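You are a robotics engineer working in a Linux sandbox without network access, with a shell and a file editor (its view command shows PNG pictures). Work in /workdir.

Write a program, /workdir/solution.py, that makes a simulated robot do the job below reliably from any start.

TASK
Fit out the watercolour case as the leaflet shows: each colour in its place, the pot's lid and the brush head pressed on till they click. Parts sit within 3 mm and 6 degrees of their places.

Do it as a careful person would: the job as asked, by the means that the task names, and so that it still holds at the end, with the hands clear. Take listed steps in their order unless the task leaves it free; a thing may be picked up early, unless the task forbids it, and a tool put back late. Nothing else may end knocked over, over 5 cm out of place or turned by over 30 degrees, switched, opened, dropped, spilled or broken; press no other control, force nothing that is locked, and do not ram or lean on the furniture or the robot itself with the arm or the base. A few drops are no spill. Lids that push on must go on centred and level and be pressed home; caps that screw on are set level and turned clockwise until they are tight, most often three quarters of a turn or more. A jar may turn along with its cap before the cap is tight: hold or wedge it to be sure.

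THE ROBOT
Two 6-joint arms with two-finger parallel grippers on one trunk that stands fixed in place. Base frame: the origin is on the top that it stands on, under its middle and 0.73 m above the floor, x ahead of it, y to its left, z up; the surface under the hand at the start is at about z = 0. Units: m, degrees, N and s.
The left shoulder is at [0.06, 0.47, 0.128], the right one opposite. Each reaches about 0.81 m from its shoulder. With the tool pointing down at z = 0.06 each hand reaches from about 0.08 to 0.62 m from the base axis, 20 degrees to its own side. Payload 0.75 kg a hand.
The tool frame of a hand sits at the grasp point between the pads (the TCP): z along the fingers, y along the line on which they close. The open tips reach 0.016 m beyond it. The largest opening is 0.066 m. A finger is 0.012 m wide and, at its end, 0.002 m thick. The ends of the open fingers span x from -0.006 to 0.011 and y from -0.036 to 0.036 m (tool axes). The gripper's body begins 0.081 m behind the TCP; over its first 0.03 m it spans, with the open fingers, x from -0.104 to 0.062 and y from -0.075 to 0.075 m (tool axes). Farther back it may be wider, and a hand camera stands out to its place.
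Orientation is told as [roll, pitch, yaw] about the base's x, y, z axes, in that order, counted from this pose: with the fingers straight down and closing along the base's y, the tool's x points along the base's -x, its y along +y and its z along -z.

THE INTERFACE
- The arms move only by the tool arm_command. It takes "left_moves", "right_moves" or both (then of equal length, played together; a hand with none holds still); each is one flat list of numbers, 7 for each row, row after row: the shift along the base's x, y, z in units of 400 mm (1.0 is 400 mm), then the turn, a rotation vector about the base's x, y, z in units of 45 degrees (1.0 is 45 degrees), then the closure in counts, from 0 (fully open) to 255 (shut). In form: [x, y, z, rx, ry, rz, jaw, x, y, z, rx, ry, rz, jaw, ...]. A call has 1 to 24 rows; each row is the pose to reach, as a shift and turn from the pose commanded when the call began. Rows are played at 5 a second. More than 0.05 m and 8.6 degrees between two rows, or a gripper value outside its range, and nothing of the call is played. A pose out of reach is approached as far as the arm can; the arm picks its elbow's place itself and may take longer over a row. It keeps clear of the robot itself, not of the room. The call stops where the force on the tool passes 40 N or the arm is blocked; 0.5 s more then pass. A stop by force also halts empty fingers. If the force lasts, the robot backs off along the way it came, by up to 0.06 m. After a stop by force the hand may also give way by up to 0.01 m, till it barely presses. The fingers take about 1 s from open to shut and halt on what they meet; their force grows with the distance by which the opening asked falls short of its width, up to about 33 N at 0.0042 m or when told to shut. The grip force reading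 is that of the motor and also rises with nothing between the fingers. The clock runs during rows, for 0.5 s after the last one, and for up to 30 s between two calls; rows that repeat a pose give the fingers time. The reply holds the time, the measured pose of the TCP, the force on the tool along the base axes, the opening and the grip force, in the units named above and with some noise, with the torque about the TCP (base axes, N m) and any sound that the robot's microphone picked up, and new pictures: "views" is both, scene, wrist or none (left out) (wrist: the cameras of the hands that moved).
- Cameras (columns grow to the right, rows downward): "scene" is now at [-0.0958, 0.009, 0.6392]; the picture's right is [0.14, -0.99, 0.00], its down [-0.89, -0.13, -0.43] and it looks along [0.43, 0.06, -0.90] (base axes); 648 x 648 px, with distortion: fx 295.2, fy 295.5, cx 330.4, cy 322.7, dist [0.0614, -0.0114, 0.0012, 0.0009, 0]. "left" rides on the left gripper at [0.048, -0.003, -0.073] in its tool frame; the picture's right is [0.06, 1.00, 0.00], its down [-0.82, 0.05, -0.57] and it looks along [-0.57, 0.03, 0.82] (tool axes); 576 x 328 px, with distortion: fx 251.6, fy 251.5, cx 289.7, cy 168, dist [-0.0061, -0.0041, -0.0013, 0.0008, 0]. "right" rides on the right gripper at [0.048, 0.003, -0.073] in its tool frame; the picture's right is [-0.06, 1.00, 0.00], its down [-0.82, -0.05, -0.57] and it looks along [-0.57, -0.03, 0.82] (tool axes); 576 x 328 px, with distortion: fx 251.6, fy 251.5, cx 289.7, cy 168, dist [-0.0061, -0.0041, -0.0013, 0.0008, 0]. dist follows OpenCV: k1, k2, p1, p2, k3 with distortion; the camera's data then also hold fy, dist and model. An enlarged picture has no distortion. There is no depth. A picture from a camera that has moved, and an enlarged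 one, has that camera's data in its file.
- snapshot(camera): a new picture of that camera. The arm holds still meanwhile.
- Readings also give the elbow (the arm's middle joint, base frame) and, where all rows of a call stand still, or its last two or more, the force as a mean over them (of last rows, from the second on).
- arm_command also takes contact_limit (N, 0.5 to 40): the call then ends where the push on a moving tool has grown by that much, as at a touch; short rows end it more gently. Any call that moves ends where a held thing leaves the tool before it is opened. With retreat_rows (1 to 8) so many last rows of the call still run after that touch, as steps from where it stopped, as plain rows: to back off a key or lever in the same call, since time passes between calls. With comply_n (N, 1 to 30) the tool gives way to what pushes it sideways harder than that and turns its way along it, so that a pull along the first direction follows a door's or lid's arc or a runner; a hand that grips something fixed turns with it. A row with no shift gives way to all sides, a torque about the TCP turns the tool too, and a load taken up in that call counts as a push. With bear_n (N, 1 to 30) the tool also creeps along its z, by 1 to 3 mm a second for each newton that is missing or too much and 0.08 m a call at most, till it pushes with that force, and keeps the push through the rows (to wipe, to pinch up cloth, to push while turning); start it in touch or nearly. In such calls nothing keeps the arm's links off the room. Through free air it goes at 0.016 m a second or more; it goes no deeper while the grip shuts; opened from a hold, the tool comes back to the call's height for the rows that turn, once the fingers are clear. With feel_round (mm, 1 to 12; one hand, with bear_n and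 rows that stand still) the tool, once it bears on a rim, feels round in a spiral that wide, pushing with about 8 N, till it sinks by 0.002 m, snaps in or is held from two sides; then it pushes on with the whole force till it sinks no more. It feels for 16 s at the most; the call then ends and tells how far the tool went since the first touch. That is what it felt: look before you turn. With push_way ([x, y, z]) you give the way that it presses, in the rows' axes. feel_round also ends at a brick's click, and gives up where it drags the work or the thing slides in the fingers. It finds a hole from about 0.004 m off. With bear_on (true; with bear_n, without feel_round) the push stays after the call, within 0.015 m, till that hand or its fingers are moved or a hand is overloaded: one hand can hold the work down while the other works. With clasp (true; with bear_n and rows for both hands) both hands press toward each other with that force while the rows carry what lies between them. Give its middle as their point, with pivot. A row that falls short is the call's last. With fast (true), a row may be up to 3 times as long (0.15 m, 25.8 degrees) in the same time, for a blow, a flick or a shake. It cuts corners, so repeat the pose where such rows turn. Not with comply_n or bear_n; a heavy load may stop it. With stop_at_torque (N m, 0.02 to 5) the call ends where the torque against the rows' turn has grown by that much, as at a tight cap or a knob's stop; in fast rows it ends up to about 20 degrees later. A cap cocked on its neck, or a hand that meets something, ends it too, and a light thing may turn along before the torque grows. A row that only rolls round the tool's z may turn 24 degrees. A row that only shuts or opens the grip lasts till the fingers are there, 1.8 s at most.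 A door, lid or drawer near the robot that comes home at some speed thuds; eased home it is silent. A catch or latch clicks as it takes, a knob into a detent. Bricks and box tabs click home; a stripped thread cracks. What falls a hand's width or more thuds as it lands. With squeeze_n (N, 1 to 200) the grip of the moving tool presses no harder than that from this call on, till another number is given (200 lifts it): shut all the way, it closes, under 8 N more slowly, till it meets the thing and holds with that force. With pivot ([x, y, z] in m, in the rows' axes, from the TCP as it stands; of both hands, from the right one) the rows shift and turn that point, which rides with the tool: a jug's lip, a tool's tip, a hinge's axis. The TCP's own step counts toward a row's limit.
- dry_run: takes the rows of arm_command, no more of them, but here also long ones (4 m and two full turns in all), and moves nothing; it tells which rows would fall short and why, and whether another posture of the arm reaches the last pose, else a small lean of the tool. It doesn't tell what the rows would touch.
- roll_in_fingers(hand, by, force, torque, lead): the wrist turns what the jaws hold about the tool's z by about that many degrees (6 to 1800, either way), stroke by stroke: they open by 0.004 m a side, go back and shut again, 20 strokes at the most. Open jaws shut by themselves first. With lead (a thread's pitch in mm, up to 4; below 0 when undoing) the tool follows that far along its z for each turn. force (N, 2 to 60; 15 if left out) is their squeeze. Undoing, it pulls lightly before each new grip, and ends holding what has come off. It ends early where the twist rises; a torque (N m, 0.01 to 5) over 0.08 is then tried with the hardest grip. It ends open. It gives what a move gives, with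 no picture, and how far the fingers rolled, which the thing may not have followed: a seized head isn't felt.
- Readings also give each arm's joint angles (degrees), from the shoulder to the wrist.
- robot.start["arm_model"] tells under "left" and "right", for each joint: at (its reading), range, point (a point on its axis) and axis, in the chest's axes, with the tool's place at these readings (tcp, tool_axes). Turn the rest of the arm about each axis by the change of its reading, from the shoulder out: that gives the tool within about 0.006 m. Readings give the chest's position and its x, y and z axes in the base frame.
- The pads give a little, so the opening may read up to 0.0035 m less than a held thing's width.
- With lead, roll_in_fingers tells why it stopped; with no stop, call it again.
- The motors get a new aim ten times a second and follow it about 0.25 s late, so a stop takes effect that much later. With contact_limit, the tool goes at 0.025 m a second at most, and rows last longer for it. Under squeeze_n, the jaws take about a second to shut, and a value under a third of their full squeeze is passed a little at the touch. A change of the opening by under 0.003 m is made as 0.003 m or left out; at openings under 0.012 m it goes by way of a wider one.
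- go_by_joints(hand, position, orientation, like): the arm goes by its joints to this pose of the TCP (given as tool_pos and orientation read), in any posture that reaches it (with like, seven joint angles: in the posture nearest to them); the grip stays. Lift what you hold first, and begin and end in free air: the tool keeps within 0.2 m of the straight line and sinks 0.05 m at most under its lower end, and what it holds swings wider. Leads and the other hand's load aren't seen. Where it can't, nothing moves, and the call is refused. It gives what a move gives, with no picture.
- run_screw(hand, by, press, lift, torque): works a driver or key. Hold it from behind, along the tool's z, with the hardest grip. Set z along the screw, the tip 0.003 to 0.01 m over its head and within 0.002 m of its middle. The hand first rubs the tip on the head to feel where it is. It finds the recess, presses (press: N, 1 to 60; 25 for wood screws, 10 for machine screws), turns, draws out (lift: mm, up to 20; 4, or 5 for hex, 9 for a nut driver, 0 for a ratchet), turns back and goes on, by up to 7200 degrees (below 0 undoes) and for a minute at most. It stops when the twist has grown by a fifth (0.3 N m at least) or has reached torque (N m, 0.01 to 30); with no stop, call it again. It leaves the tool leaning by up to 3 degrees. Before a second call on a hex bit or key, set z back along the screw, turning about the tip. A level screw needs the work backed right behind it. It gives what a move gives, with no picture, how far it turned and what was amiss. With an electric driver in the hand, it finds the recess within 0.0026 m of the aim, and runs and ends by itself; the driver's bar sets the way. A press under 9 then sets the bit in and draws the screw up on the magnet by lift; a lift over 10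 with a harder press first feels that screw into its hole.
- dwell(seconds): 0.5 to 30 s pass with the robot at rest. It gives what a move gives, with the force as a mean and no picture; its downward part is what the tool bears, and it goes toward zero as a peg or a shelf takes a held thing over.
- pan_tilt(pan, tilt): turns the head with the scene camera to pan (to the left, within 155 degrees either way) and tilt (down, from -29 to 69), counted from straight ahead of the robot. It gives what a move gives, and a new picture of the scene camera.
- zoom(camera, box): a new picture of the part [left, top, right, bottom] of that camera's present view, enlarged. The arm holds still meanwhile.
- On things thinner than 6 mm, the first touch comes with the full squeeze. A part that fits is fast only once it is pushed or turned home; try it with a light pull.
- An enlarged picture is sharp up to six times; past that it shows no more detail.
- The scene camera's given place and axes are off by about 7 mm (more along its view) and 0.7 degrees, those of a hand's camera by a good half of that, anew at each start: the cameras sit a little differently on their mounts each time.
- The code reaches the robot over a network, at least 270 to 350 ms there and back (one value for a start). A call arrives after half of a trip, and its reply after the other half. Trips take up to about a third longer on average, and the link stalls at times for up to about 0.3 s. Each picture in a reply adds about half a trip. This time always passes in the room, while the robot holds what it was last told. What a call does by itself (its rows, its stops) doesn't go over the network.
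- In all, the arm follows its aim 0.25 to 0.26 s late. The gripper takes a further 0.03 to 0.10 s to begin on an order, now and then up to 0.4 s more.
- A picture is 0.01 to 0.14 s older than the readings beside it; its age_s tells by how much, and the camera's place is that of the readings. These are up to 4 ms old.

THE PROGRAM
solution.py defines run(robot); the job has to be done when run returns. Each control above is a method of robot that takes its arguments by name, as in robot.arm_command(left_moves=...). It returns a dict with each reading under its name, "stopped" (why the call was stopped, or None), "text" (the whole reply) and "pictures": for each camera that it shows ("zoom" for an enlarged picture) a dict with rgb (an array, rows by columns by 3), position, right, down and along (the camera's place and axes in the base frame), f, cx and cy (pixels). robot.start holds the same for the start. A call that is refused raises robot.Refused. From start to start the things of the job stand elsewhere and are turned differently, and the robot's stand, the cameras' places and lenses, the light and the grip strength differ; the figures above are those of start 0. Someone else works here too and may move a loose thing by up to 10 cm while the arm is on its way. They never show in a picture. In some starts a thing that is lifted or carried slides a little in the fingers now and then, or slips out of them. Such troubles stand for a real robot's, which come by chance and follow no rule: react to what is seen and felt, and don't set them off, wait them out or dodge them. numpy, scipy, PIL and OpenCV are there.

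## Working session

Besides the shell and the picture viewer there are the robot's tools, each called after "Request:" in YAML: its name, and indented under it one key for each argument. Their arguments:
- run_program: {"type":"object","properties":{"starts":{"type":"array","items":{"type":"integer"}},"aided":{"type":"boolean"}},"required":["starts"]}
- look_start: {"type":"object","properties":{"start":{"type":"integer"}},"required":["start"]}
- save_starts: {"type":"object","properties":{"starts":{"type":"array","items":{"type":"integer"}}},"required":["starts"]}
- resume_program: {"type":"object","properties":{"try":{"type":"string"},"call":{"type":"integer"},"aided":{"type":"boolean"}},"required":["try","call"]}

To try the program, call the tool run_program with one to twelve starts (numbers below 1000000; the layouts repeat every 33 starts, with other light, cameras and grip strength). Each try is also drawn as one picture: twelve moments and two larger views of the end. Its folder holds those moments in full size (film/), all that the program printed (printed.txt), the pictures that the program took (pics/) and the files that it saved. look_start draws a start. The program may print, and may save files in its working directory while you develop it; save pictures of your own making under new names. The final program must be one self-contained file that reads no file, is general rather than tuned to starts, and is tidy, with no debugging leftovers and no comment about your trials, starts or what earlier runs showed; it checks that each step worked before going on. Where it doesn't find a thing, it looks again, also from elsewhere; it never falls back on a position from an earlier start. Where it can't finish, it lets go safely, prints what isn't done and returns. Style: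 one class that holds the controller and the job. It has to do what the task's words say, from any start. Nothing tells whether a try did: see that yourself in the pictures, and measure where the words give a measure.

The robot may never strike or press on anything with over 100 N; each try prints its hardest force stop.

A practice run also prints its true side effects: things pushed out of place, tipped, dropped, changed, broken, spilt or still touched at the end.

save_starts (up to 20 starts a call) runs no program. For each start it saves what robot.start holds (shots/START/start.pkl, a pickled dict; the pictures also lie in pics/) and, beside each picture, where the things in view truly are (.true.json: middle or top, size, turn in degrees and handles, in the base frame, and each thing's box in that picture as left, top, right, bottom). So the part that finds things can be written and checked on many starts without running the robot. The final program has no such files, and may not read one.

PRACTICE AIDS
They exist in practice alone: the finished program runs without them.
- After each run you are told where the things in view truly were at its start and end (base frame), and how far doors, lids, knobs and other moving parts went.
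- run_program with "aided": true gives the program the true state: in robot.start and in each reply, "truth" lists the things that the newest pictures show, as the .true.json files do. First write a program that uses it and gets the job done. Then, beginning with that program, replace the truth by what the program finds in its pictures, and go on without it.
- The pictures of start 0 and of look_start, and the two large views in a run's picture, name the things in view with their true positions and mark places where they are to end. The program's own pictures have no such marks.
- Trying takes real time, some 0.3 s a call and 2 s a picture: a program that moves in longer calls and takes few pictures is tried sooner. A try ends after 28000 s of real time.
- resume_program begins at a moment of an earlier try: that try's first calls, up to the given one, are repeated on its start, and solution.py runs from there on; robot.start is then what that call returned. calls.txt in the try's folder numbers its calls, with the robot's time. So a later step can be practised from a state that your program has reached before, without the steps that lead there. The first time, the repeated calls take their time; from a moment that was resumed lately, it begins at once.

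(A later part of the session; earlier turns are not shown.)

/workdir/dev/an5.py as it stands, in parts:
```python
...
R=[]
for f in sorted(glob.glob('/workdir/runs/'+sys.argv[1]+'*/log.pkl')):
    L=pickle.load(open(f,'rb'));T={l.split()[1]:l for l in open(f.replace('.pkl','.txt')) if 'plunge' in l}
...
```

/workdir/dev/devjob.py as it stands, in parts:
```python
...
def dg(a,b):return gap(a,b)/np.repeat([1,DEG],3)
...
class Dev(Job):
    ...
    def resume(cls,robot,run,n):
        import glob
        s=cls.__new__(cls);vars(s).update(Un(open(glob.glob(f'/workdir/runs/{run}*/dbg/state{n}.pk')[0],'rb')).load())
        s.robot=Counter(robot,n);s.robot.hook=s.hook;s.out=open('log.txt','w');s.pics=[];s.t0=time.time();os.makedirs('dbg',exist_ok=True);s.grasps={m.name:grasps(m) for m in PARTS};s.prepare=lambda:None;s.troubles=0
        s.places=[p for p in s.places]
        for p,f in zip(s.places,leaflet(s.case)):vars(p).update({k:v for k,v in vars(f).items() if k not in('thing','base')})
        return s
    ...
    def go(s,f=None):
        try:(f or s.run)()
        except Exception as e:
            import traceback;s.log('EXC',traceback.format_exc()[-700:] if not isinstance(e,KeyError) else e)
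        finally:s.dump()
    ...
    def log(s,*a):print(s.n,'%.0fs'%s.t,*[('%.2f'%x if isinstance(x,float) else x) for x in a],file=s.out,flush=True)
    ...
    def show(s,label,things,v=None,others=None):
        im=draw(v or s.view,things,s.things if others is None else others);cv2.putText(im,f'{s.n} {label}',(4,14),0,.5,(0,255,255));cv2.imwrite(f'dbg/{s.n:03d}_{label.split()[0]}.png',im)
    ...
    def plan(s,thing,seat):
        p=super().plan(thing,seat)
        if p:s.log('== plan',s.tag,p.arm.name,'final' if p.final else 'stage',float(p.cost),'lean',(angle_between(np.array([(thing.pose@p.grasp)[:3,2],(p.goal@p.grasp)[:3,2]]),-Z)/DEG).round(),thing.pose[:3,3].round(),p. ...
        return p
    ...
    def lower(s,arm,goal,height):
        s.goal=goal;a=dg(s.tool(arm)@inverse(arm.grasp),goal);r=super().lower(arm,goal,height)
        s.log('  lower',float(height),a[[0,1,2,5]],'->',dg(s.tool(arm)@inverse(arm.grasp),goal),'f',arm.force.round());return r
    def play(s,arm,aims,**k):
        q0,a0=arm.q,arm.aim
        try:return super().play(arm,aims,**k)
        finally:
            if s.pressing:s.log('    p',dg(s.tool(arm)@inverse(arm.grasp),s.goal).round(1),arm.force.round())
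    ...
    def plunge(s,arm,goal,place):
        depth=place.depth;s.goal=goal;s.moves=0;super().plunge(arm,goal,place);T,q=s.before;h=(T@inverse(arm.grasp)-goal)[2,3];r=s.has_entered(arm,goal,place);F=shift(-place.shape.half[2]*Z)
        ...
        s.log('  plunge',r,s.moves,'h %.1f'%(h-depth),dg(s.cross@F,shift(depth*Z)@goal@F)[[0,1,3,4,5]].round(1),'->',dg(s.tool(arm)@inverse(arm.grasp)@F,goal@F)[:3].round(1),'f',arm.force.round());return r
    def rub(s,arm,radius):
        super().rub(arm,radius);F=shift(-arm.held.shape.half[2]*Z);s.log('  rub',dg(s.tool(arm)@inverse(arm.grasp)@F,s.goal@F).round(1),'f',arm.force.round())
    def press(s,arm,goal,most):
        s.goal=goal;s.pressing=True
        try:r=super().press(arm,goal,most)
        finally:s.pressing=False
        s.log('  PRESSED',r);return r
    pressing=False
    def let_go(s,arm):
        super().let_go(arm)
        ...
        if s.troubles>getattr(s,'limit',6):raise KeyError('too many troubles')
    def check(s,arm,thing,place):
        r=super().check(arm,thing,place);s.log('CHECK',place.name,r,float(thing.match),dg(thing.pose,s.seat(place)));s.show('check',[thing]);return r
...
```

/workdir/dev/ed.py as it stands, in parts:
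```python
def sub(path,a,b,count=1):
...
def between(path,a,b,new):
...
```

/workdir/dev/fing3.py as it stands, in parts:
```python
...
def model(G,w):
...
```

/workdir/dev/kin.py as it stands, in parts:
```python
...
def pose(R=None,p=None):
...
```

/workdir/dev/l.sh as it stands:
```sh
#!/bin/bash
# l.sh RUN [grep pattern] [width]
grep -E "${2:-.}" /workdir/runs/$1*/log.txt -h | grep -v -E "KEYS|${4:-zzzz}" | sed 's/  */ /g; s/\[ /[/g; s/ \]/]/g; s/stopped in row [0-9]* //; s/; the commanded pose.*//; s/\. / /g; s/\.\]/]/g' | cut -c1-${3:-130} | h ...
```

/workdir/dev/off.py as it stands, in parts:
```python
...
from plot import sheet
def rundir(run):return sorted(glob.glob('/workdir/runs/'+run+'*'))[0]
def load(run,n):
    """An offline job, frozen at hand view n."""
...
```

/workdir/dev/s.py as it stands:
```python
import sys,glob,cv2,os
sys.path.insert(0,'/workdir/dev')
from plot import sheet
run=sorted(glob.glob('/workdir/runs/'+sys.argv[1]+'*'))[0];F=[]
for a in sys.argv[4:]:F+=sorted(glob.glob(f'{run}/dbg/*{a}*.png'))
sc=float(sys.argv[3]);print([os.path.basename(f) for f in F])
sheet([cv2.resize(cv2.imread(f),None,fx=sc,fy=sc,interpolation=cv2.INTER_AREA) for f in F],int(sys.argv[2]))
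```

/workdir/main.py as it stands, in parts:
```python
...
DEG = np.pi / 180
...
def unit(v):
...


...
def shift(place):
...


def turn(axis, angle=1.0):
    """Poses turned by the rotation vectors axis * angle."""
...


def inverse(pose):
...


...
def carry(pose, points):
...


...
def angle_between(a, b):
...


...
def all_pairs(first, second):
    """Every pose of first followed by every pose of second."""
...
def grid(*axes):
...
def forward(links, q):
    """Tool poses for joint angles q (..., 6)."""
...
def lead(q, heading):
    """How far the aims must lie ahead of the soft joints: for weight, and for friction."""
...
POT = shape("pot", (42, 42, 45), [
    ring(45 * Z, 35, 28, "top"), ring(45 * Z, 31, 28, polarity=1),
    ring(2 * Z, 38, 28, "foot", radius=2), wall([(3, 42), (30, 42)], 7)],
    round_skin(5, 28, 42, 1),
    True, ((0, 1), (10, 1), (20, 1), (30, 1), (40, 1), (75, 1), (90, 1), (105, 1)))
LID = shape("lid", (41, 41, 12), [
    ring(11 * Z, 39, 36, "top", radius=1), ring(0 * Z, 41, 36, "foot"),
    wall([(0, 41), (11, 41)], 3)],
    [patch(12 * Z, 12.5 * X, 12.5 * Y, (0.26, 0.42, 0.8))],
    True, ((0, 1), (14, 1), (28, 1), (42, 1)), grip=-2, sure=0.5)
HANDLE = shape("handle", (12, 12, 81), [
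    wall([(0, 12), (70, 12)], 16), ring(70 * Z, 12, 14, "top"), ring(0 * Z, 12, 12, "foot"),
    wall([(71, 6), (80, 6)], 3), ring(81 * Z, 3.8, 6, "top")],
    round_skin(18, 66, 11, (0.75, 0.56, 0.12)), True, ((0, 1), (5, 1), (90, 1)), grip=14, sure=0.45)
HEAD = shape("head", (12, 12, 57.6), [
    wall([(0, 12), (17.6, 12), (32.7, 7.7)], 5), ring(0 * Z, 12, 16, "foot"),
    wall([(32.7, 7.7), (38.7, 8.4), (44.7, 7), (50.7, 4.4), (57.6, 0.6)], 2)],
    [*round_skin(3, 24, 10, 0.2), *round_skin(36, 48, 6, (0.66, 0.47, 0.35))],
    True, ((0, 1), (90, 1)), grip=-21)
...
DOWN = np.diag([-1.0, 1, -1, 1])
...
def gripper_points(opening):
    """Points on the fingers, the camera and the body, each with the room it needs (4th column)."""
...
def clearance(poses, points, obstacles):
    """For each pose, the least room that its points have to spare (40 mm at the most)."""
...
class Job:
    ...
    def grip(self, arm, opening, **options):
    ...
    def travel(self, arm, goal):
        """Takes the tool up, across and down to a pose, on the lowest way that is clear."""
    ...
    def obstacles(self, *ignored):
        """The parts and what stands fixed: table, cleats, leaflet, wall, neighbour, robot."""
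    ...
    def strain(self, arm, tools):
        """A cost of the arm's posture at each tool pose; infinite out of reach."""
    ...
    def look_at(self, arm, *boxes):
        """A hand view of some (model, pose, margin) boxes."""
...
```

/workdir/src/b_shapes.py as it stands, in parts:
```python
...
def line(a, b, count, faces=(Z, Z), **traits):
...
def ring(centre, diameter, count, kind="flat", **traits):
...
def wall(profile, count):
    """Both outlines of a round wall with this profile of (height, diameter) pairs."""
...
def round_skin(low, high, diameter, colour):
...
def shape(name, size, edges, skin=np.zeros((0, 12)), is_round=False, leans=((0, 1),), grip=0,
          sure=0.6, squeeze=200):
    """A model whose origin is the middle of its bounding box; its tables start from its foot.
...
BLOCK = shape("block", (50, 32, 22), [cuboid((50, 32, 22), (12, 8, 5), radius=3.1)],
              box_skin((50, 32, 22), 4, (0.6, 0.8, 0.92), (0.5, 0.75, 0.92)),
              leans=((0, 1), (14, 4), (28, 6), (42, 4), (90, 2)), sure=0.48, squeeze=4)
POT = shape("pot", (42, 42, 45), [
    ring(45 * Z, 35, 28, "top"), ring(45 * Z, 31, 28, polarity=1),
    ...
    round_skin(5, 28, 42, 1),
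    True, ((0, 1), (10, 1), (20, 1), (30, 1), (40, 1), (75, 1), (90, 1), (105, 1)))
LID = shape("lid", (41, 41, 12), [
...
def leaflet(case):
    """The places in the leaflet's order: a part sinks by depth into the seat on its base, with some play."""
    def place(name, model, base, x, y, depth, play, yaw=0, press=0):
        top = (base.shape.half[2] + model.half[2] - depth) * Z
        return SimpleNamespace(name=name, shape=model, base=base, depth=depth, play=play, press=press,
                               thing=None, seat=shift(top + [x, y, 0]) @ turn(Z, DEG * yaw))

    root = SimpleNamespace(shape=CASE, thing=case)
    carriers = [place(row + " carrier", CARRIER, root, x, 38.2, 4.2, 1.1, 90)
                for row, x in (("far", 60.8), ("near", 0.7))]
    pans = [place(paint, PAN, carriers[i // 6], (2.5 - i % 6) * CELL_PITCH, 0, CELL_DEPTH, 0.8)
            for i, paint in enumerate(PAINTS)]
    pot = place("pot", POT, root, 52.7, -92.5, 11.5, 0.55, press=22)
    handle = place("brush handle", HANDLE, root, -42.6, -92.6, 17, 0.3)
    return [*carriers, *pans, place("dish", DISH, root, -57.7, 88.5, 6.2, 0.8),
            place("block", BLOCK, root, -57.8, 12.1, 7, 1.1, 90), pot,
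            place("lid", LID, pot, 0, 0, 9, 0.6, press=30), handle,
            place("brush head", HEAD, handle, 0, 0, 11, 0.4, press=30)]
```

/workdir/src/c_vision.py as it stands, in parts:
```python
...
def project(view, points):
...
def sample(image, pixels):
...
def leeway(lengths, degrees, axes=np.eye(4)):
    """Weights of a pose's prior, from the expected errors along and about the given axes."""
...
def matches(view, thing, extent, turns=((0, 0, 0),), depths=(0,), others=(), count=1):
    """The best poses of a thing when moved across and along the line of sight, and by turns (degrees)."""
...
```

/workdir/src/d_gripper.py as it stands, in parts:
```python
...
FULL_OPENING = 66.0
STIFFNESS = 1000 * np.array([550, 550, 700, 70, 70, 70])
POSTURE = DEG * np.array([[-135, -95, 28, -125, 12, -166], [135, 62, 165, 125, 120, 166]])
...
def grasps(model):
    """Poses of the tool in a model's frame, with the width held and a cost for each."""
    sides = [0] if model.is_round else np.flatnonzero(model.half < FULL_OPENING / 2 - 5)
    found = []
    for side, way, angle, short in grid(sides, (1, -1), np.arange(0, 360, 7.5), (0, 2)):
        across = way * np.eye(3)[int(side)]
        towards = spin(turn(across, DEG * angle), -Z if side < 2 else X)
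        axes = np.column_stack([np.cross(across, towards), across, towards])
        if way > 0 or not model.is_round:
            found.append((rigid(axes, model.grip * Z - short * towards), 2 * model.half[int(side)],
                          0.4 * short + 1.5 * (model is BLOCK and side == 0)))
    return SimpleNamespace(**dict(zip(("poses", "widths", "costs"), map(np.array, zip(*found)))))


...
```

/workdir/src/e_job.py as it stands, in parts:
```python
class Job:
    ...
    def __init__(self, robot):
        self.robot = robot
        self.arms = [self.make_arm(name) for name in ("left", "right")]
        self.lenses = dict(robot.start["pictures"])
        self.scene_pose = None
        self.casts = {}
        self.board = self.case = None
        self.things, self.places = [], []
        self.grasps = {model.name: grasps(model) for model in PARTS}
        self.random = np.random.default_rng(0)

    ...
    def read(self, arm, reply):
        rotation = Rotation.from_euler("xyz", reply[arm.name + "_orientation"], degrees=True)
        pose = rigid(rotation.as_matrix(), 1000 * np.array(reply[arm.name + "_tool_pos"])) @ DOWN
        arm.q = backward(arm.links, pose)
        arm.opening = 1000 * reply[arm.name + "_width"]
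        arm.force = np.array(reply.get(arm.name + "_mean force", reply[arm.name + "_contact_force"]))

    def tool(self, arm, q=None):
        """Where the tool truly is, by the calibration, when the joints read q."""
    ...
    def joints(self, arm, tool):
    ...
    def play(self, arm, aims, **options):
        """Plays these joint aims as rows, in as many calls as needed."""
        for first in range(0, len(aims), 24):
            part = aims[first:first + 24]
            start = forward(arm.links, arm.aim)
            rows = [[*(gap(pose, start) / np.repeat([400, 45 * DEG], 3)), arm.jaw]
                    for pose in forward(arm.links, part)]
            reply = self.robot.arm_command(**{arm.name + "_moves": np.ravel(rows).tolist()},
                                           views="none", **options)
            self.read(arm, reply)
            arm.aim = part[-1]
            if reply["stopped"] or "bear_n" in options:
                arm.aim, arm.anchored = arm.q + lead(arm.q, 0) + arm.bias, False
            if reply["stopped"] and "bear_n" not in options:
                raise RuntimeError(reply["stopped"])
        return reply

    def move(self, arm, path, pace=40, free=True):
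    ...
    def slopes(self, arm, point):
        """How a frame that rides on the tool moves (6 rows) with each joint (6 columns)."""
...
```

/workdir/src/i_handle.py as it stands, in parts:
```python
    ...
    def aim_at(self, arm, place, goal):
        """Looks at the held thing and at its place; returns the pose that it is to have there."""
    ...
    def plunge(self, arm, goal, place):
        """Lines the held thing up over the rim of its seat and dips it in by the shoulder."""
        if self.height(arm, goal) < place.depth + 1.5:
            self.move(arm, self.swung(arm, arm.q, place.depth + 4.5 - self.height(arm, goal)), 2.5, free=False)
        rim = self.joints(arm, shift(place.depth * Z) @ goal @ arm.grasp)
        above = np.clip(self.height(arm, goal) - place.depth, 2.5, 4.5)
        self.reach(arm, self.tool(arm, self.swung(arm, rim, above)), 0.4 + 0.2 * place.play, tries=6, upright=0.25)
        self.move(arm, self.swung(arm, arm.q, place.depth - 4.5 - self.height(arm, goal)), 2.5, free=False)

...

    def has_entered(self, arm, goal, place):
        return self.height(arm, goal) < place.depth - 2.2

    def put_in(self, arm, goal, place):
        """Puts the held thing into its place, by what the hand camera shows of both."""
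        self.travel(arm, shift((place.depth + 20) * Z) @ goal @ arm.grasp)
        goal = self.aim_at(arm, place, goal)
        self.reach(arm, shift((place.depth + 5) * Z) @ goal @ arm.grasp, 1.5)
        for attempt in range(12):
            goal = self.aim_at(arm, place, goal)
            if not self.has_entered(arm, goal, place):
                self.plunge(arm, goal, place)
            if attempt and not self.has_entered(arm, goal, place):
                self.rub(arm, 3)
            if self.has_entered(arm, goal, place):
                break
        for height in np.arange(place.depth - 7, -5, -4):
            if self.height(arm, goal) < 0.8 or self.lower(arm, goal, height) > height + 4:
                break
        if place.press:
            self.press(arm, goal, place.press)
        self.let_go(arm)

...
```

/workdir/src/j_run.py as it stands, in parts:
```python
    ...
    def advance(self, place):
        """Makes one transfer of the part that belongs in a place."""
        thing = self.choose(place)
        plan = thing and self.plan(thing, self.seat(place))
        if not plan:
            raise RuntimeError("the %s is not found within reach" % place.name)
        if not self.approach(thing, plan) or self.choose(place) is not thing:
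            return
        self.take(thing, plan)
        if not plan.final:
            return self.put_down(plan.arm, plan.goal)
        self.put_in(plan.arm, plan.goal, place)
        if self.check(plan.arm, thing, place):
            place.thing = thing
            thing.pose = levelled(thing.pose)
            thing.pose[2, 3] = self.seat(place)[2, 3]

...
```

```bash
cd /workdir; cat > solution.py <<'E'
import sys
sys.path.insert(0,'/workdir');sys.path.insert(0,'/workdir/dev')
from devjob import *
def side(J,arm,t,dist=150,n=2):
    tools=all_pairs(turn(Z,DEG*np.arange(0,360,15))@DOWN,turn(Y,DEG*np.arange(-50,51,10)))
    target=t.pose[:3,3]
    iv=carry(tools@arm.mount,dist*unit(np.array([[0,-0.15,1.0]])))[:,0];tools=shift(target-iv)@tools
    ob=angle_between((tools@arm.mount)[:,:3,3]-target,Z)/DEG
    cost=J.strain(arm,tools)+np.abs(ob-62)/2;cost[clearance(tools,gripper_points(66),J.obstacles())<12]=np.inf
    for k in range(n):
        i=cost.argmin();J.travel(arm,tools[i]);cost[tools[:,:2,0]@tools[i,:2,0]>0]+=20
        for m in(150,8):J.look_at(arm,(t.shape,t.pose,m));J.show('side '+t.shape.name,[t,J.case]);J.log(t.shape.name,ob[i],cost[i])
def run(robot):
    J=Dev.resume(robot,'026_start4',89);arm=J.arms[1]
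    def f():
        J.grip(arm,66)
        for m in(POT,HEAD,HANDLE,LID):side(J,arm,[t for t in J.things if t.shape is m][0])
    J.go(f)
E
```

```text
(no output)
```

Request:
resume_program:
  try: "026_start4"
  call: 89
  aided: true

```text
start 4: the program ran to its end; ended at 281 s after 31 calls; force stops 0; side effects: none; picture: runs/027_start4/film.png
truly, at the start (base frame, m): pan carrier middle [0.543, -0.291, 0.015], turned 59.0 degrees; pan carrier middle [0.405, -0.233, 0.018], turned -90.0 degrees; yellow paint pan middle [0.176, 0.021, 0.007], turned 174.0 degrees; orange paint pan middle [0.506, 0.459, 0.012], turned -35.0 degrees; red paint pan middle [0.481, 0.139, 0.019], turned -85.0 degrees; pink paint pan middle [0.188, 0.265, 0.014], turned 75.0 degrees; purple paint pan middle [0.413, 0.478, 0.007], turned 114.0 degrees; blue paint pan middle [0.267, 0.313, 0.019], turned -164.0 degrees; teal paint pan middle [0.216, 0.149, 0.019], turned -60.0 degrees; green paint pan middle [0.541, 0.335, 0.007], turned -145.0 degrees; beige paint pan middle [0.484, 0.054, 0.019], turned 98.0 degrees; brown paint pan middle [0.379, 0.422, 0.019], turned -1.0 degrees; grey paint pan middle [0.505, 0.185, 0.019], turned -49.0 degrees; black paint pan middle [0.465, 0.288, 0.019], turned 58.0 degrees; mixing dish middle [0.205, -0.073, 0.021], turned -20.0 degrees; blotting block middle [0.239, -0.214, 0.023], turned 135.0 degrees
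truly, at the end (base frame, m): pan carrier middle [0.543, -0.291, 0.015], turned 59.0 degrees; pan carrier middle [0.405, -0.233, 0.018], turned -90.0 degrees; yellow paint pan middle [0.176, 0.021, 0.007], turned 174.0 degrees; orange paint pan middle [0.506, 0.46, 0.012], turned -35.0 degrees; red paint pan middle [0.481, 0.139, 0.019], turned -85.0 degrees; pink paint pan middle [0.188, 0.265, 0.014], turned 75.0 degrees; purple paint pan middle [0.413, 0.478, 0.007], turned 114.0 degrees; blue paint pan middle [0.267, 0.313, 0.019], turned -164.0 degrees; teal paint pan middle [0.216, 0.149, 0.019], turned -60.0 degrees; green paint pan middle [0.541, 0.335, 0.007], turned -145.0 degrees; beige paint pan middle [0.484, 0.054, 0.019], turned 98.0 degrees; brown paint pan middle [0.379, 0.422, 0.019], turned -1.0 degrees; grey paint pan middle [0.505, 0.185, 0.019], turned -49.0 degrees; black paint pan middle [0.465, 0.288, 0.019], turned 58.0 degrees; mixing dish middle [0.205, -0.073, 0.021], turned -20.0 degrees; blotting block middle [0.239, -0.214, 0.023], turned 135.0 degrees
```

```bash
cd /workdir/dev; ../dev/l.sh 027; ls ../runs/027_start4/dbg | head -3; python3 s.py 027 4 0.62 side
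```

```text
24 218s pot 56.47 24.33
25 218s pot 56.47 24.33
26 224s pot 56.47 24.33
27 224s pot 56.47 24.33
28 232s head 56.47 24.58
29 232s head 56.47 24.58
30 242s head 56.47 24.67
31 242s head 56.47 24.67
32 251s handle 56.47 24.39
33 251s handle 56.47 24.39
34 260s handle 56.47 24.40
35 260s handle 56.47 24.40
36 270s lid 56.47 24.76
37 270s lid 56.47 24.76
38 280s lid 46.48 28.93
39 280s lid 46.48 28.93
39 280s END real 25 cpu 2 ['lid', 'brush handle', 'brush head']
024.pkl
024_side.png
025.pkl
['024_side.png', '025_side.png', '026_side.png', '027_side.png', '028_side.png', '029_side.png', '030_side.png', '031_side.png', '032_side.png', '033_side.png', '034_side.png', '035_side.png', '036_side.png', '037_side.png', '038_side.png', '039_side.png']
```

View /tmp/a.png

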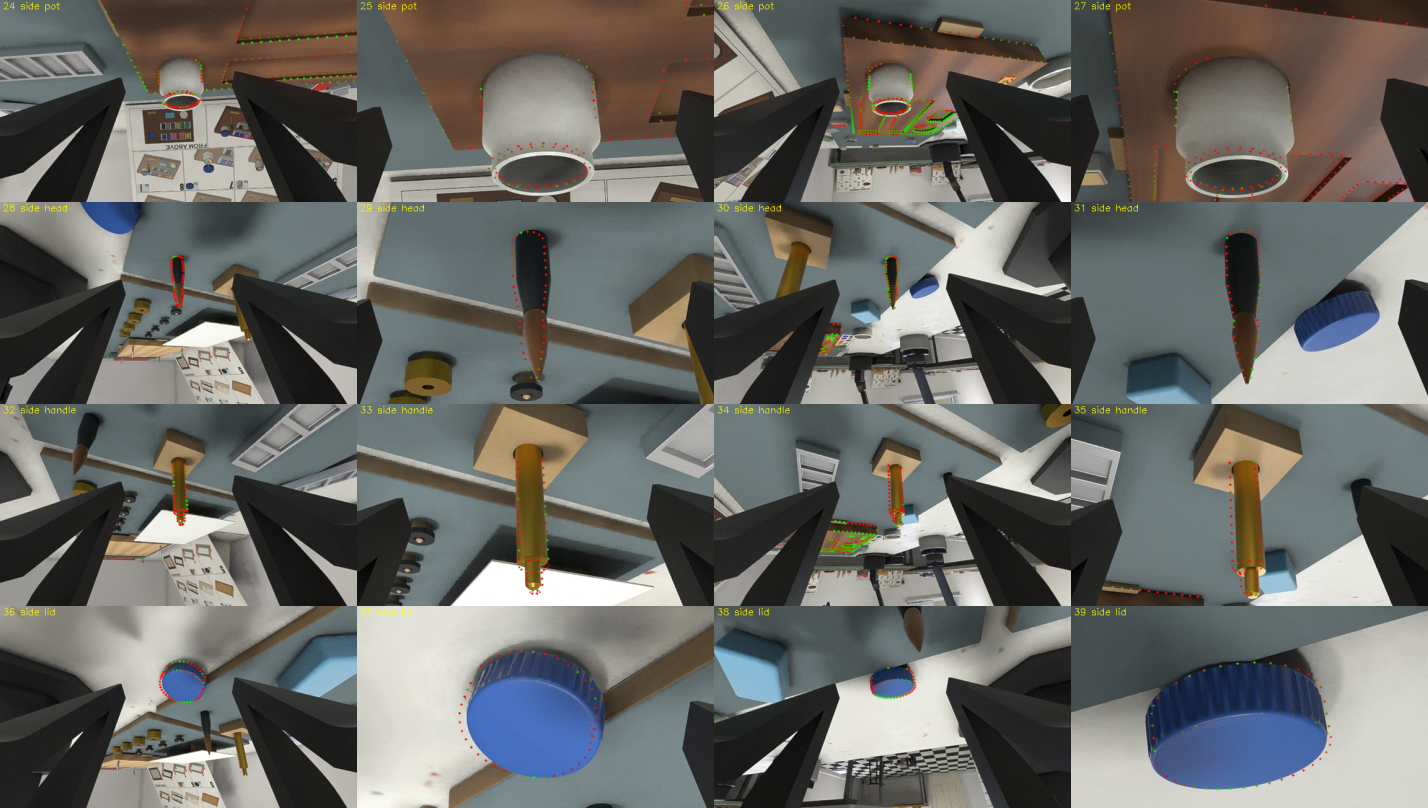

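```bash
cd /workdir/dev; cat > prof.py <<'E'
from off import *
def rect(v,foot,w,h,sc=8,up=Z):
    e=unit((v.pose[:3,3]-foot)*[1,1,0]);r=np.cross(Z,e)
    u,z=np.meshgrid(np.arange(-w,w,1/sc),np.arange(h,-8,-1/sc));P=foot+u[...,None]*r+z[...,None]*up
    im=np.ascontiguousarray((255*(sample(v.rgb,project(v,P))/255)**.7).astype(np.uint8)[...,::-1])
    for k in range(-5,int(h),5):
        y=int((h-k)*sc);cv2.line(im,(0,y),(14,y),(0,255,255));cv2.line(im,(2*w*sc-14,y),(2*w*sc,y),(0,255,255));cv2.putText(im,str(k),(14,y+4),0,.35,(0,255,255))
        for x in range(-w//3*3,w,3):cv2.circle(im,(int((x+w)*sc),y),1,(0,0,255) if x else (0,255,0),-1)
    return cv2.copyMakeBorder(im,int((90-h)*sc),0,0,0,0)
ims=[]
for a in(24,26):
    J=load('027',a);v=J.view;seen=SimpleNamespace(shape=CASE,pose=J.case.pose);p0=v.pose
    seen.pose=matches(v,seen,10,grid([0],[0],(-1,0,1)),(-4,0,4),J.things[2:])[0];fit(v,[(seen,leeway(3,.6))],J.things[2:],reaches=(4,3,2,2));D=J.case.pose@inverse(seen.pose)
    print(seen.match,dg(seen.pose,J.case.pose))
    J=load('027',a+1);v=J.view;v.pose=D@v.pose
    ims.append(rect(v,carry(J.case.pose,np.array([[52.7,-92.5,11-11.5]]))[0],26,62))
for n,m in((31,HEAD),(29,HEAD),(33,HANDLE),(35,HANDLE)):
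    J=load('027',n);v=J.view;t=[t for t in J.things if t.shape is m][0];b=t.pose
    t.pose=matches(v,t,6,depths=range(-8,9,2))[0];fit(v,[(t,leeway(4,1))],[t for t in J.things if t.shape is STAND],reaches=(6,4,3,2,2));print(m.name,t.match,dg(t.pose,b),t.pose[2,3]-m.half[2])
    ims.append(rect(v,t.pose[:3,3]-m.half[2]*t.pose[:3,2],10,90,up=t.pose[:3,2]))
cv2.imwrite('/tmp/a.png',np.hstack(ims))
E
python3 prof.py
```

```text
0.5490430571920671 [ 0.22  0.58  0.57 -0.03 -0.02 -0.01]
0.6195233780765098 [-0.59  0.66  0.45  0.16 -0.11 -0.09]
head 0.8826611940064216 [ 0.13  0.7   0.59  0.23 -0.18  0.  ] 12.577058004188668
head 0.7941315524742231 [ 0.51  2.12  0.6  -0.17  0.07 -0.  ] 12.582652192491171
handle 0.7312354206022119 [-2.07  2.46 -0.49 -0.13  0.03 -0.  ] 11.466151942854879
handle 0.841939264766911 [-4.13  4.28 -0.    0.15 -0.    0.  ] 11.951738510925956
```

View /tmp/a.png

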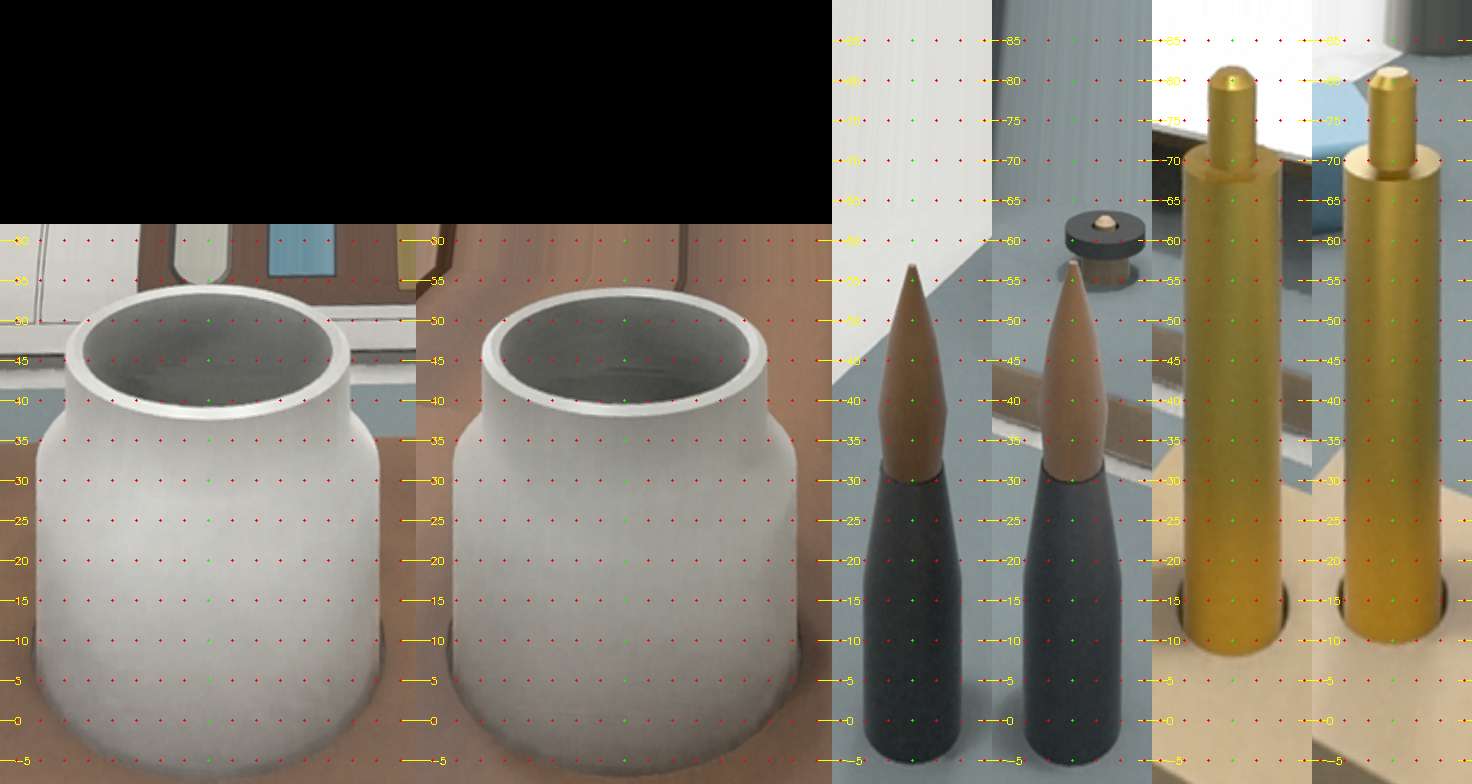

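```bash
cd /workdir/dev; cat > an6.py <<'E'
from off import *
np.set_printoptions(formatter={'float':lambda x:'%5.2f'%x})
for f in sorted(glob.glob('/workdir/runs/'+sys.argv[1]+'*/log.pkl')):
    L=pickle.load(open(f,'rb'));T={l.split()[1]:l for l in open(f.replace('.pkl','.txt')) if ' p ' in l}
    links=L['arms'][1]['links'];n=0
    for i,d in enumerate(L['pics']):
        if '%.0fs'%d['t'] in T and n<8:
            n+=1;q=d['q'];P=forward(links,q)@TIPS;Jm=np.array([gap(forward(links,q+1e-4*e)@TIPS,P) for e in np.eye(6)]).T/1e-4
            tau=Jm.T@np.r_[d['f'],1000*np.array(d['m'])]/1000
            print((d['aim']-q-lead(q,0))/DEG,'b',d['bias'][1:3]/DEG,'tau',-tau[[1,2,4]],d['f'],d['mf'])
E
python3 an6.py 026_start4;python3 an6.py 026_start3
```

```text
[ 0.35  1.12  0.52 -0.45  0.13  0.66] b [ 0.10 -0.04] tau [ 1.78  0.03 -0.68] [-3.1, -3.3, 3.6] None
[ 0.35  1.32  0.75 -0.46  0.10  0.66] b [ 0.10 -0.04] tau [ 3.54  1.77 -0.15] [-0.8, -0.9, 6.9] None
[ 0.35  1.61  0.81 -0.45  0.26  0.66] b [ 0.10 -0.04] tau [ 4.38  2.19 -0.02] [-1.4, -1.3, 8.1] None
[ 0.36  1.71  1.32 -0.49 -0.14  0.77] b [ 0.10 -0.04] tau [ 5.40  1.96 -0.65] [-3.4, -4.2, 10.4] None
[ 0.35  1.98  1.50 -0.49 -0.08  0.76] b [ 0.10 -0.04] tau [ 8.21  5.17  0.57] [0.8, 1.5, 15.4] None
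[ 0.32  2.14  1.80 -0.38 -0.15  0.68] b [ 0.10 -0.04] tau [ 7.51  3.22 -0.61] [-3.1, -4.1, 14.5] None
[ 0.31  2.41  1.95 -0.32 -0.06  0.35] b [ 0.10 -0.04] tau [10.04  5.92  0.41] [0.5, -0.1, 18.9] None
[ 0.27  2.67  2.07 -0.20  0.06  0.27] b [ 0.10 -0.04] tau [10.55  6.19  0.54] [-0.7, 0.3, 19.5] None
[-0.05  0.81  1.53 -0.44 -0.33 -0.21] b [-0.41  1.26] tau [ 2.30 -0.11 -1.39] [-4.8, -4.8, 5.0] None
[-0.06  1.12  1.56 -0.45 -0.34 -0.12] b [-0.41  1.26] tau [ 3.13  0.38 -1.35] [-4.2, -4.9, 6.5] None
[-0.08  1.33  1.79 -0.39 -0.54 -0.14] b [-0.41  1.26] tau [ 4.13  0.71 -1.59] [-5.4, -5.1, 8.5] None
[-0.08  1.59  1.95 -0.41 -0.62 -0.15] b [-0.41  1.26] tau [ 7.45  4.02 -0.22] [1.2, 0.3, 14.1] None
[-0.09  1.36  2.94 -0.38 -1.45 -0.18] b [-0.41  1.26] tau [ 7.34  2.06 -2.13] [-6.2, -6.2, 14.9] None
[-0.09  1.81  2.78 -0.38 -1.19 -0.18] b [-0.41  1.26] tau [10.80  6.46  0.35] [3.0, 3.8, 20.0] None
[-0.07  2.19  2.75 -0.49 -1.10 -0.14] b [-0.41  1.26] tau [11.40  6.48  0.02] [1.8, 2.8, 21.3] None
[-0.10  2.36  3.09 -0.42 -1.38 -0.18] b [-0.41  1.26] tau [12.09  6.09 -0.76] [-0.7, -0.1, 23.0] None
```

```bash
cd /workdir; cat > /tmp/p.py <<'E'
import sys;sys.path.insert(0,'/workdir/dev')
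from ed import *
between('src/b_shapes.py','POT = shape','    True, ((0, 1), (10','''POT = shape("pot", (42, 42, 47.5), [
    ring(47.5 * Z, 35, 28, "top"), ring(47.5 * Z, 31, 28, polarity=1),
    ring(2 * Z, 38, 28, "foot", radius=2), wall([(3, 42), (33, 42)], 8)],
    round_skin(5, 30, 42, 1),
''')
sub('src/b_shapes.py','-92.5, 11.5, 0.55, press=22)','-92.5, 11.5, 0.55)')
sub('src/b_shapes.py','-92.6, 17, 0.3)','-92.6, 16.4, 0.3)')
sub('src/b_shapes.py','pot, 0, 0, 9, 0.6','pot, 0, 0, 8.4, 0.6')
sub('src/b_shapes.py','12.1, 7, 1.1, 90','12.1, 6.5, 1.1, 90')
sub('src/d_gripper.py','[550, 550, 700, 70, 70, 70]','[330, 330, 240, 60, 60, 60]')
sub('src/d_gripper.py','''    found = []
''','''    found, tallness = [], min(max(model.half[2] / model.half[0] - 0.5, 0) * 2, 4)
''')
sub('src/d_gripper.py','''0.4 * short + 1.5 * (model is BLOCK and side == 0)))''','''0.4 * short + 1.5 * (model is BLOCK and side == 0)
                          + tallness * np.clip(1 + axes[2, 0] / 0.37, 0, 1.5)))''')
sub('src/d_gripper.py','''and a cost for each."""''','''and a cost for each.

    Tall things are best held with a lean that lets the hand camera see their side.
    """''')
sub('src/e_job.py','''        arm.force = np''','''        self.clicks += "snap" in str(reply.get("heard")) or "click" in str(reply.get("heard"))
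        arm.force = np''')
sub('src/e_job.py','''        self.robot = robot
''','''        self.robot, self.clicks = robot, 0
''')
between('src/e_job.py','''            if reply["stopped"] or "bear_n"''','        return reply','''            if reply["stopped"]:
                arm.aim, arm.anchored = arm.q + lead(arm.q, 0) + arm.bias, False
                raise RuntimeError(reply["stopped"])
''')
sub('src/e_job.py','''                raise RuntimeError(reply["stopped"])
        return reply
''','''                raise RuntimeError(reply["stopped"])
''')
between('src/i_handle.py','    def press(','    def let_go','''    def pushing_aim(self, arm, goal, force):
        """Joint aims under which the soft arm pushes the held thing straight down toward a pose."""
        q = self.joints(arm, shift(self.height(arm, goal) * Z) @ goal @ arm.grasp)
        give = -self.slopes(arm, inverse(arm.grasp))[2] / STIFFNESS
        return q + lead(q, np.array([0, 0.9, 0.9, 0, 0, 0])) + arm.bias + force * give

    def press(self, arm, goal, clicks):
        """Presses the held thing home, harder by steps, till one more click has been heard."""
        for force in range(6, 48, 4):
            if self.clicks > clicks or arm.force[2] > 33:
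                break
            self.play(arm, np.linspace(arm.aim, self.pushing_aim(arm, goal, force), 3)[[1, 2, 2]])

''')
between('src/i_handle.py','    def rub(','    def has_entered','''    def rub(self, arm, goal, radius):
        """Slides the held thing round on the rim, by the wrist alone, so that it can drop in."""
        foot = inverse(arm.grasp) @ shift(-arm.held.shape.half[2] * Z)
        radii = radius + np.r_[-1.2, np.linspace(-0.7, 0, 16), -radius * np.array([0.3, 0.6, 1])]
        spiral = turn(Z, np.arange(len(radii)) * np.pi / 4)[:, :2, 0] * radii[:, None]
        aims = np.tile(self.pushing_aim(arm, goal, 3.5), (len(radii), 1))
        aims[:, 3:5] += spiral @ np.linalg.inv(self.slopes(arm, foot)[:2, 3:5]).T
        self.play(arm, aims)

''')
sub('src/i_handle.py','place.depth - 4.5 - self','place.depth - 4 - self')
sub('src/i_handle.py','< place.depth - 2.2','< place.depth - 2')
between('src/i_handle.py','        for attempt in range(12):','    def check','''        clicks, correction = self.clicks, np.zeros(3)
        for attempt in range(12):
            goal = shift(correction) @ self.aim_at(arm, place, goal)
            if not self.has_entered(arm, goal, place):
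                self.plunge(arm, goal, place)
            if not self.has_entered(arm, goal, place):
                sight = (self.tool(arm) @ arm.mount - goal)[:3, 3] - (place.depth - place.shape.half[2]) * Z
                step = 0.7 * np.clip(self.height(arm, goal) - place.depth + 0.2, -1, 2) * sight / sight[2]
                correction, goal = correction + step, shift(step) @ goal
            for radius in (2, 2.8, 3.6, 4.4)[:2 * attempt + 2]:
                if not self.has_entered(arm, goal, place):
                    self.rub(arm, goal, radius)
            if self.has_entered(arm, goal, place):
                break
        else:
            raise RuntimeError("the %s doesn't go in" % place.name)
        for height in np.arange(place.depth - 7, -5, -4):
            if self.height(arm, goal) < 0.8 or self.lower(arm, goal, height) > height + 4:
                break
        if place.snaps:
            self.press(arm, goal, clicks)
        self.let_go(arm)
        return not place.snaps or self.clicks > clicks

''')
sub('src/b_shapes.py','press=0):','snaps=False):');sub('src/b_shapes.py','press=press','snaps=snaps');sub('src/b_shapes.py','press=30','snaps=True',0)
sub('src/j_run.py','''        self.put_in(plan.arm, plan.goal, place)
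        if self.check(plan.arm, thing, place):''','''        is_home = self.put_in(plan.arm, plan.goal, place)
        if self.check(plan.arm, thing, place) and is_home:''')
sub('dev/devjob.py','''def rub(s,arm,radius):
        super().rub(arm,radius);''','''def rub(s,arm,goal,radius):
        super().rub(arm,goal,radius);s.goal=goal;''')
sub('dev/devjob.py',"s.log('  rub',","s.log('  rub',radius,")
sub('dev/devjob.py',"s.troubles=0","s.troubles=0;s.clicks=0")
sub('dev/devjob.py',"        s.log('  PRESSED',r);return r\n","")
E
python3 /tmp/p.py; ./build.sh; cat > solution.py <<'E'
import sys
sys.path.insert(0,'/workdir');sys.path.insert(0,'/workdir/dev')
from devjob import *
def run(robot):
    J=Dev(robot);J.limit=1;J.sweep=False;J.only=['pot','lid','brush handle','brush head']
    J.go()
E
python3 -c "import sys;sys.path.insert(0,'dev');import devjob"
```

```text
(no output)
```

Request:
run_program:
  starts: [2,3,4,7]
  aided: true

```text
start 2: the program ran to its end; ended at 417 s after 205 calls; force stops 0; side effects: none; picture: runs/028_start2/film.png
truly, at the start (base frame, m): pan carrier middle [0.522, -0.249, 0.018], turned 26.0 degrees; pan carrier middle [0.391, -0.242, 0.018], turned -98.0 degrees; yellow paint pan middle [0.457, 0.3, 0.019], turned -40.0 degrees; orange paint pan middle [0.525, 0.485, 0.017], turned -108.0 degrees; red paint pan middle [0.356, 0.498, 0.015], turned -180.0 degrees; pink paint pan middle [0.187, 0.346, 0.013], turned 114.0 degrees; purple paint pan middle [0.372, 0.285, 0.019], turned -78.0 degrees; blue paint pan middle [0.34, 0.438, 0.019], turned 152.0 degrees; teal paint pan middle [0.242, 0.514, 0.007], turned 128.0 degrees; green paint pan middle [0.418, 0.362, 0.019], turned -16.0 degrees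; beige paint pan middle [0.209, 0.085, 0.019], turned 9.0 degrees; brown paint pan middle [0.202, 0.206, 0.019], turned 28.0 degrees; grey paint pan middle [0.159, 0.264, 0.007], turned -117.0 degrees; black paint pan middle [0.393, 0.546, 0.007], turned -142.0 degrees; mixing dish middle [0.32, -0.104, 0.021], turned -147.0 degrees; blotting block middle [0.175, -0.162, 0.017], turned -167.0 degrees
truly, at the end (base frame, m): pan carrier middle [0.522, -0.249, 0.018], turned 26.0 degrees; pan carrier middle [0.391, -0.242, 0.018], turned -98.0 degrees; yellow paint pan middle [0.457, 0.3, 0.019], turned -40.0 degrees; orange paint pan middle [0.526, 0.485, 0.016], turned -108.0 degrees; red paint pan middle [0.356, 0.499, 0.015], turned 180.0 degrees; pink paint pan middle [0.186, 0.346, 0.013], turned 113.0 degrees; purple paint pan middle [0.372, 0.285, 0.019], turned -78.0 degrees; blue paint pan middle [0.34, 0.438, 0.019], turned 152.0 degrees; teal paint pan middle [0.242, 0.514, 0.007], turned 128.0 degrees; green paint pan middle [0.418, 0.362, 0.019], turned -16.0 degrees; beige paint pan middle [0.209, 0.085, 0.019], turned 9.0 degrees; brown paint pan middle [0.202, 0.206, 0.019], turned 28.0 degrees; grey paint pan middle [0.159, 0.264, 0.007], turned -117.0 degrees; black paint pan middle [0.393, 0.546, 0.007], turned -142.0 degrees; mixing dish middle [0.32, -0.104, 0.021], turned -147.0 degrees; blotting block middle [0.175, -0.162, 0.017], turned -167.0 degrees

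start 3: the program ran to its end; ended at 553 s after 272 calls; force stops 0; side effects: none; picture: runs/028_start3/film.png
truly, at the start (base frame, m): pan carrier middle [0.531, -0.268, 0.017], turned -27.0 degrees; pan carrier middle [0.405, -0.233, 0.018], turned -90.0 degrees; yellow paint pan middle [0.504, 0.097, 0.019], turned 173.0 degrees; orange paint pan middle [0.336, 0.353, 0.019], turned 82.0 degrees; red paint pan middle [0.204, 0.212, 0.019], turned -15.0 degrees; pink paint pan middle [0.261, 0.308, 0.019], turned -131.0 degrees; purple paint pan middle [0.22, 0.261, 0.019], turned -113.0 degrees; blue paint pan middle [0.544, 0.35, 0.007], turned -2.0 degrees; teal paint pan middle [0.219, 0.441, 0.019], turned -10.0 degrees; green paint pan middle [0.164, 0.338, 0.007], turned -161.0 degrees; beige paint pan middle [0.487, 0.201, 0.019], turned 95.0 degrees; brown paint pan middle [0.547, 0.274, 0.007], turned -96.0 degrees; grey paint pan middle [0.363, 0.212, 0.019], turned -133.0 degrees; black paint pan middle [0.27, 0.228, 0.019], turned 176.0 degrees; mixing dish middle [0.211, -0.002, 0.021], turned 158.0 degrees; blotting block middle [0.18, -0.285, 0.017], turned -74.0 degrees
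truly, at the end (base frame, m): pan carrier middle [0.531, -0.268, 0.017], turned -27.0 degrees; pan carrier middle [0.405, -0.233, 0.018], turned -90.0 degrees; yellow paint pan middle [0.504, 0.097, 0.019], turned 173.0 degrees; orange paint pan middle [0.336, 0.353, 0.019], turned 82.0 degrees; red paint pan middle [0.204, 0.212, 0.019], turned -15.0 degrees; pink paint pan middle [0.261, 0.308, 0.019], turned -131.0 degrees; purple paint pan middle [0.22, 0.261, 0.019], turned -113.0 degrees; blue paint pan middle [0.544, 0.35, 0.007], turned -2.0 degrees; teal paint pan middle [0.219, 0.441, 0.019], turned -10.0 degrees; green paint pan middle [0.164, 0.338, 0.007], turned -161.0 degrees; beige paint pan middle [0.487, 0.201, 0.019], turned 95.0 degrees; brown paint pan middle [0.547, 0.274, 0.007], turned -96.0 degrees; grey paint pan middle [0.363, 0.212, 0.019], turned -133.0 degrees; black paint pan middle [0.27, 0.228, 0.019], turned 176.0 degrees; mixing dish middle [0.211, -0.002, 0.021], turned 158.0 degrees; blotting block middle [0.18, -0.285, 0.017], turned -74.0 degrees

start 4: the program ran to its end; ended at 369 s after 170 calls; force stops 0; side effects: none; picture: runs/028_start4/film.png
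truly, at the start (base frame, m): pan carrier middle [0.543, -0.291, 0.015], turned 59.0 degrees; pan carrier middle [0.405, -0.233, 0.018], turned -90.0 degrees; yellow paint pan middle [0.176, 0.021, 0.007], turned 174.0 degrees; orange paint pan middle [0.506, 0.459, 0.012], turned -35.0 degrees; red paint pan middle [0.481, 0.139, 0.019], turned -85.0 degrees; pink paint pan middle [0.188, 0.265, 0.014], turned 75.0 degrees; purple paint pan middle [0.413, 0.478, 0.007], turned 114.0 degrees; blue paint pan middle [0.267, 0.313, 0.019], turned -164.0 degrees; teal paint pan middle [0.216, 0.149, 0.019], turned -60.0 degrees; green paint pan middle [0.541, 0.335, 0.007], turned -145.0 degrees; beige paint pan middle [0.484, 0.054, 0.019], turned 98.0 degrees; brown paint pan middle [0.379, 0.422, 0.019], turned -1.0 degrees; grey paint pan middle [0.505, 0.185, 0.019], turned -49.0 degrees; black paint pan middle [0.465, 0.288, 0.019], turned 58.0 degrees; mixing dish middle [0.205, -0.073, 0.021], turned -20.0 degrees; blotting block middle [0.239, -0.214, 0.023], turned 135.0 degrees
truly, at the end (base frame, m): pan carrier middle [0.543, -0.291, 0.015], turned 59.0 degrees; pan carrier middle [0.405, -0.233, 0.018], turned -90.0 degrees; yellow paint pan middle [0.176, 0.021, 0.007], turned 174.0 degrees; orange paint pan middle [0.506, 0.46, 0.012], turned -35.0 degrees; red paint pan middle [0.481, 0.139, 0.019], turned -85.0 degrees; pink paint pan middle [0.188, 0.265, 0.014], turned 75.0 degrees; purple paint pan middle [0.413, 0.478, 0.007], turned 114.0 degrees; blue paint pan middle [0.267, 0.313, 0.019], turned -164.0 degrees; teal paint pan middle [0.216, 0.149, 0.019], turned -60.0 degrees; green paint pan middle [0.541, 0.335, 0.007], turned -145.0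 degrees; beige paint pan middle [0.484, 0.054, 0.019], turned 98.0 degrees; brown paint pan middle [0.379, 0.422, 0.019], turned -1.0 degrees; grey paint pan middle [0.505, 0.185, 0.019], turned -49.0 degrees; black paint pan middle [0.465, 0.288, 0.019], turned 58.0 degrees; mixing dish middle [0.205, -0.073, 0.021], turned -20.0 degrees; blotting block middle [0.239, -0.214, 0.023], turned 135.0 degrees

start 7: the program ran to its end; ended at 825 s after 390 calls; force stops 0; side effects: none; picture: runs/028_start7/film.png
truly, at the start (base frame, m): pan carrier middle [0.543, -0.255, 0.015], turned -169.0 degrees; pan carrier middle [0.405, -0.183, 0.018], turned -90.0 degrees; yellow paint pan middle [0.366, 0.464, 0.019], turned -154.0 degrees; orange paint pan middle [0.42, 0.362, 0.019], turned -136.0 degrees; red paint pan middle [0.219, 0.417, 0.019], turned 17.0 degrees; pink paint pan middle [0.47, 0.44, 0.019], turned -89.0 degrees; purple paint pan middle [0.479, 0.537, 0.007], turned 77.0 degrees; blue paint pan middle [0.519, 0.484, 0.019], turned -5.0 degrees; teal paint pan middle [0.553, 0.374, 0.007], turned -145.0 degrees; green paint pan middle [0.266, 0.489, 0.019], turned -111.0 degrees; beige paint pan middle [0.416, 0.526, 0.007], turned -138.0 degrees; brown paint pan middle [0.193, 0.168, 0.015], turned -135.0 degrees; grey paint pan middle [0.364, 0.342, 0.019], turned -93.0 degrees; black paint pan middle [0.499, 0.215, 0.019], turned -54.0 degrees; mixing dish middle [0.5, -0.072, 0.021], turned 89.0 degrees; blotting block middle [0.181, 0.104, 0.018], turned 141.0 degrees
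truly, at the end (base frame, m): pan carrier middle [0.544, -0.255, 0.015], turned -169.0 degrees; pan carrier middle [0.405, -0.183, 0.018], turned -90.0 degrees; yellow paint pan middle [0.366, 0.464, 0.019], turned -154.0 degrees; orange paint pan middle [0.42, 0.362, 0.019], turned -136.0 degrees; red paint pan middle [0.219, 0.417, 0.019], turned 17.0 degrees; pink paint pan middle [0.47, 0.44, 0.019], turned -89.0 degrees; purple paint pan middle [0.479, 0.537, 0.007], turned 77.0 degrees; blue paint pan middle [0.519, 0.484, 0.019], turned -5.0 degrees; teal paint pan middle [0.553, 0.374, 0.007], turned -145.0 degrees; green paint pan middle [0.266, 0.489, 0.019], turned -111.0 degrees; beige paint pan middle [0.416, 0.526, 0.007], turned -138.0 degrees; brown paint pan middle [0.19, 0.168, 0.014], turned -143.0 degrees; grey paint pan middle [0.364, 0.342, 0.019], turned -93.0 degrees; black paint pan middle [0.499, 0.215, 0.019], turned -54.0 degrees; mixing dish middle [0.5, -0.072, 0.021], turned 89.0 degrees; blotting block middle [0.18, 0.104, 0.018], turned 141.0 degrees
```

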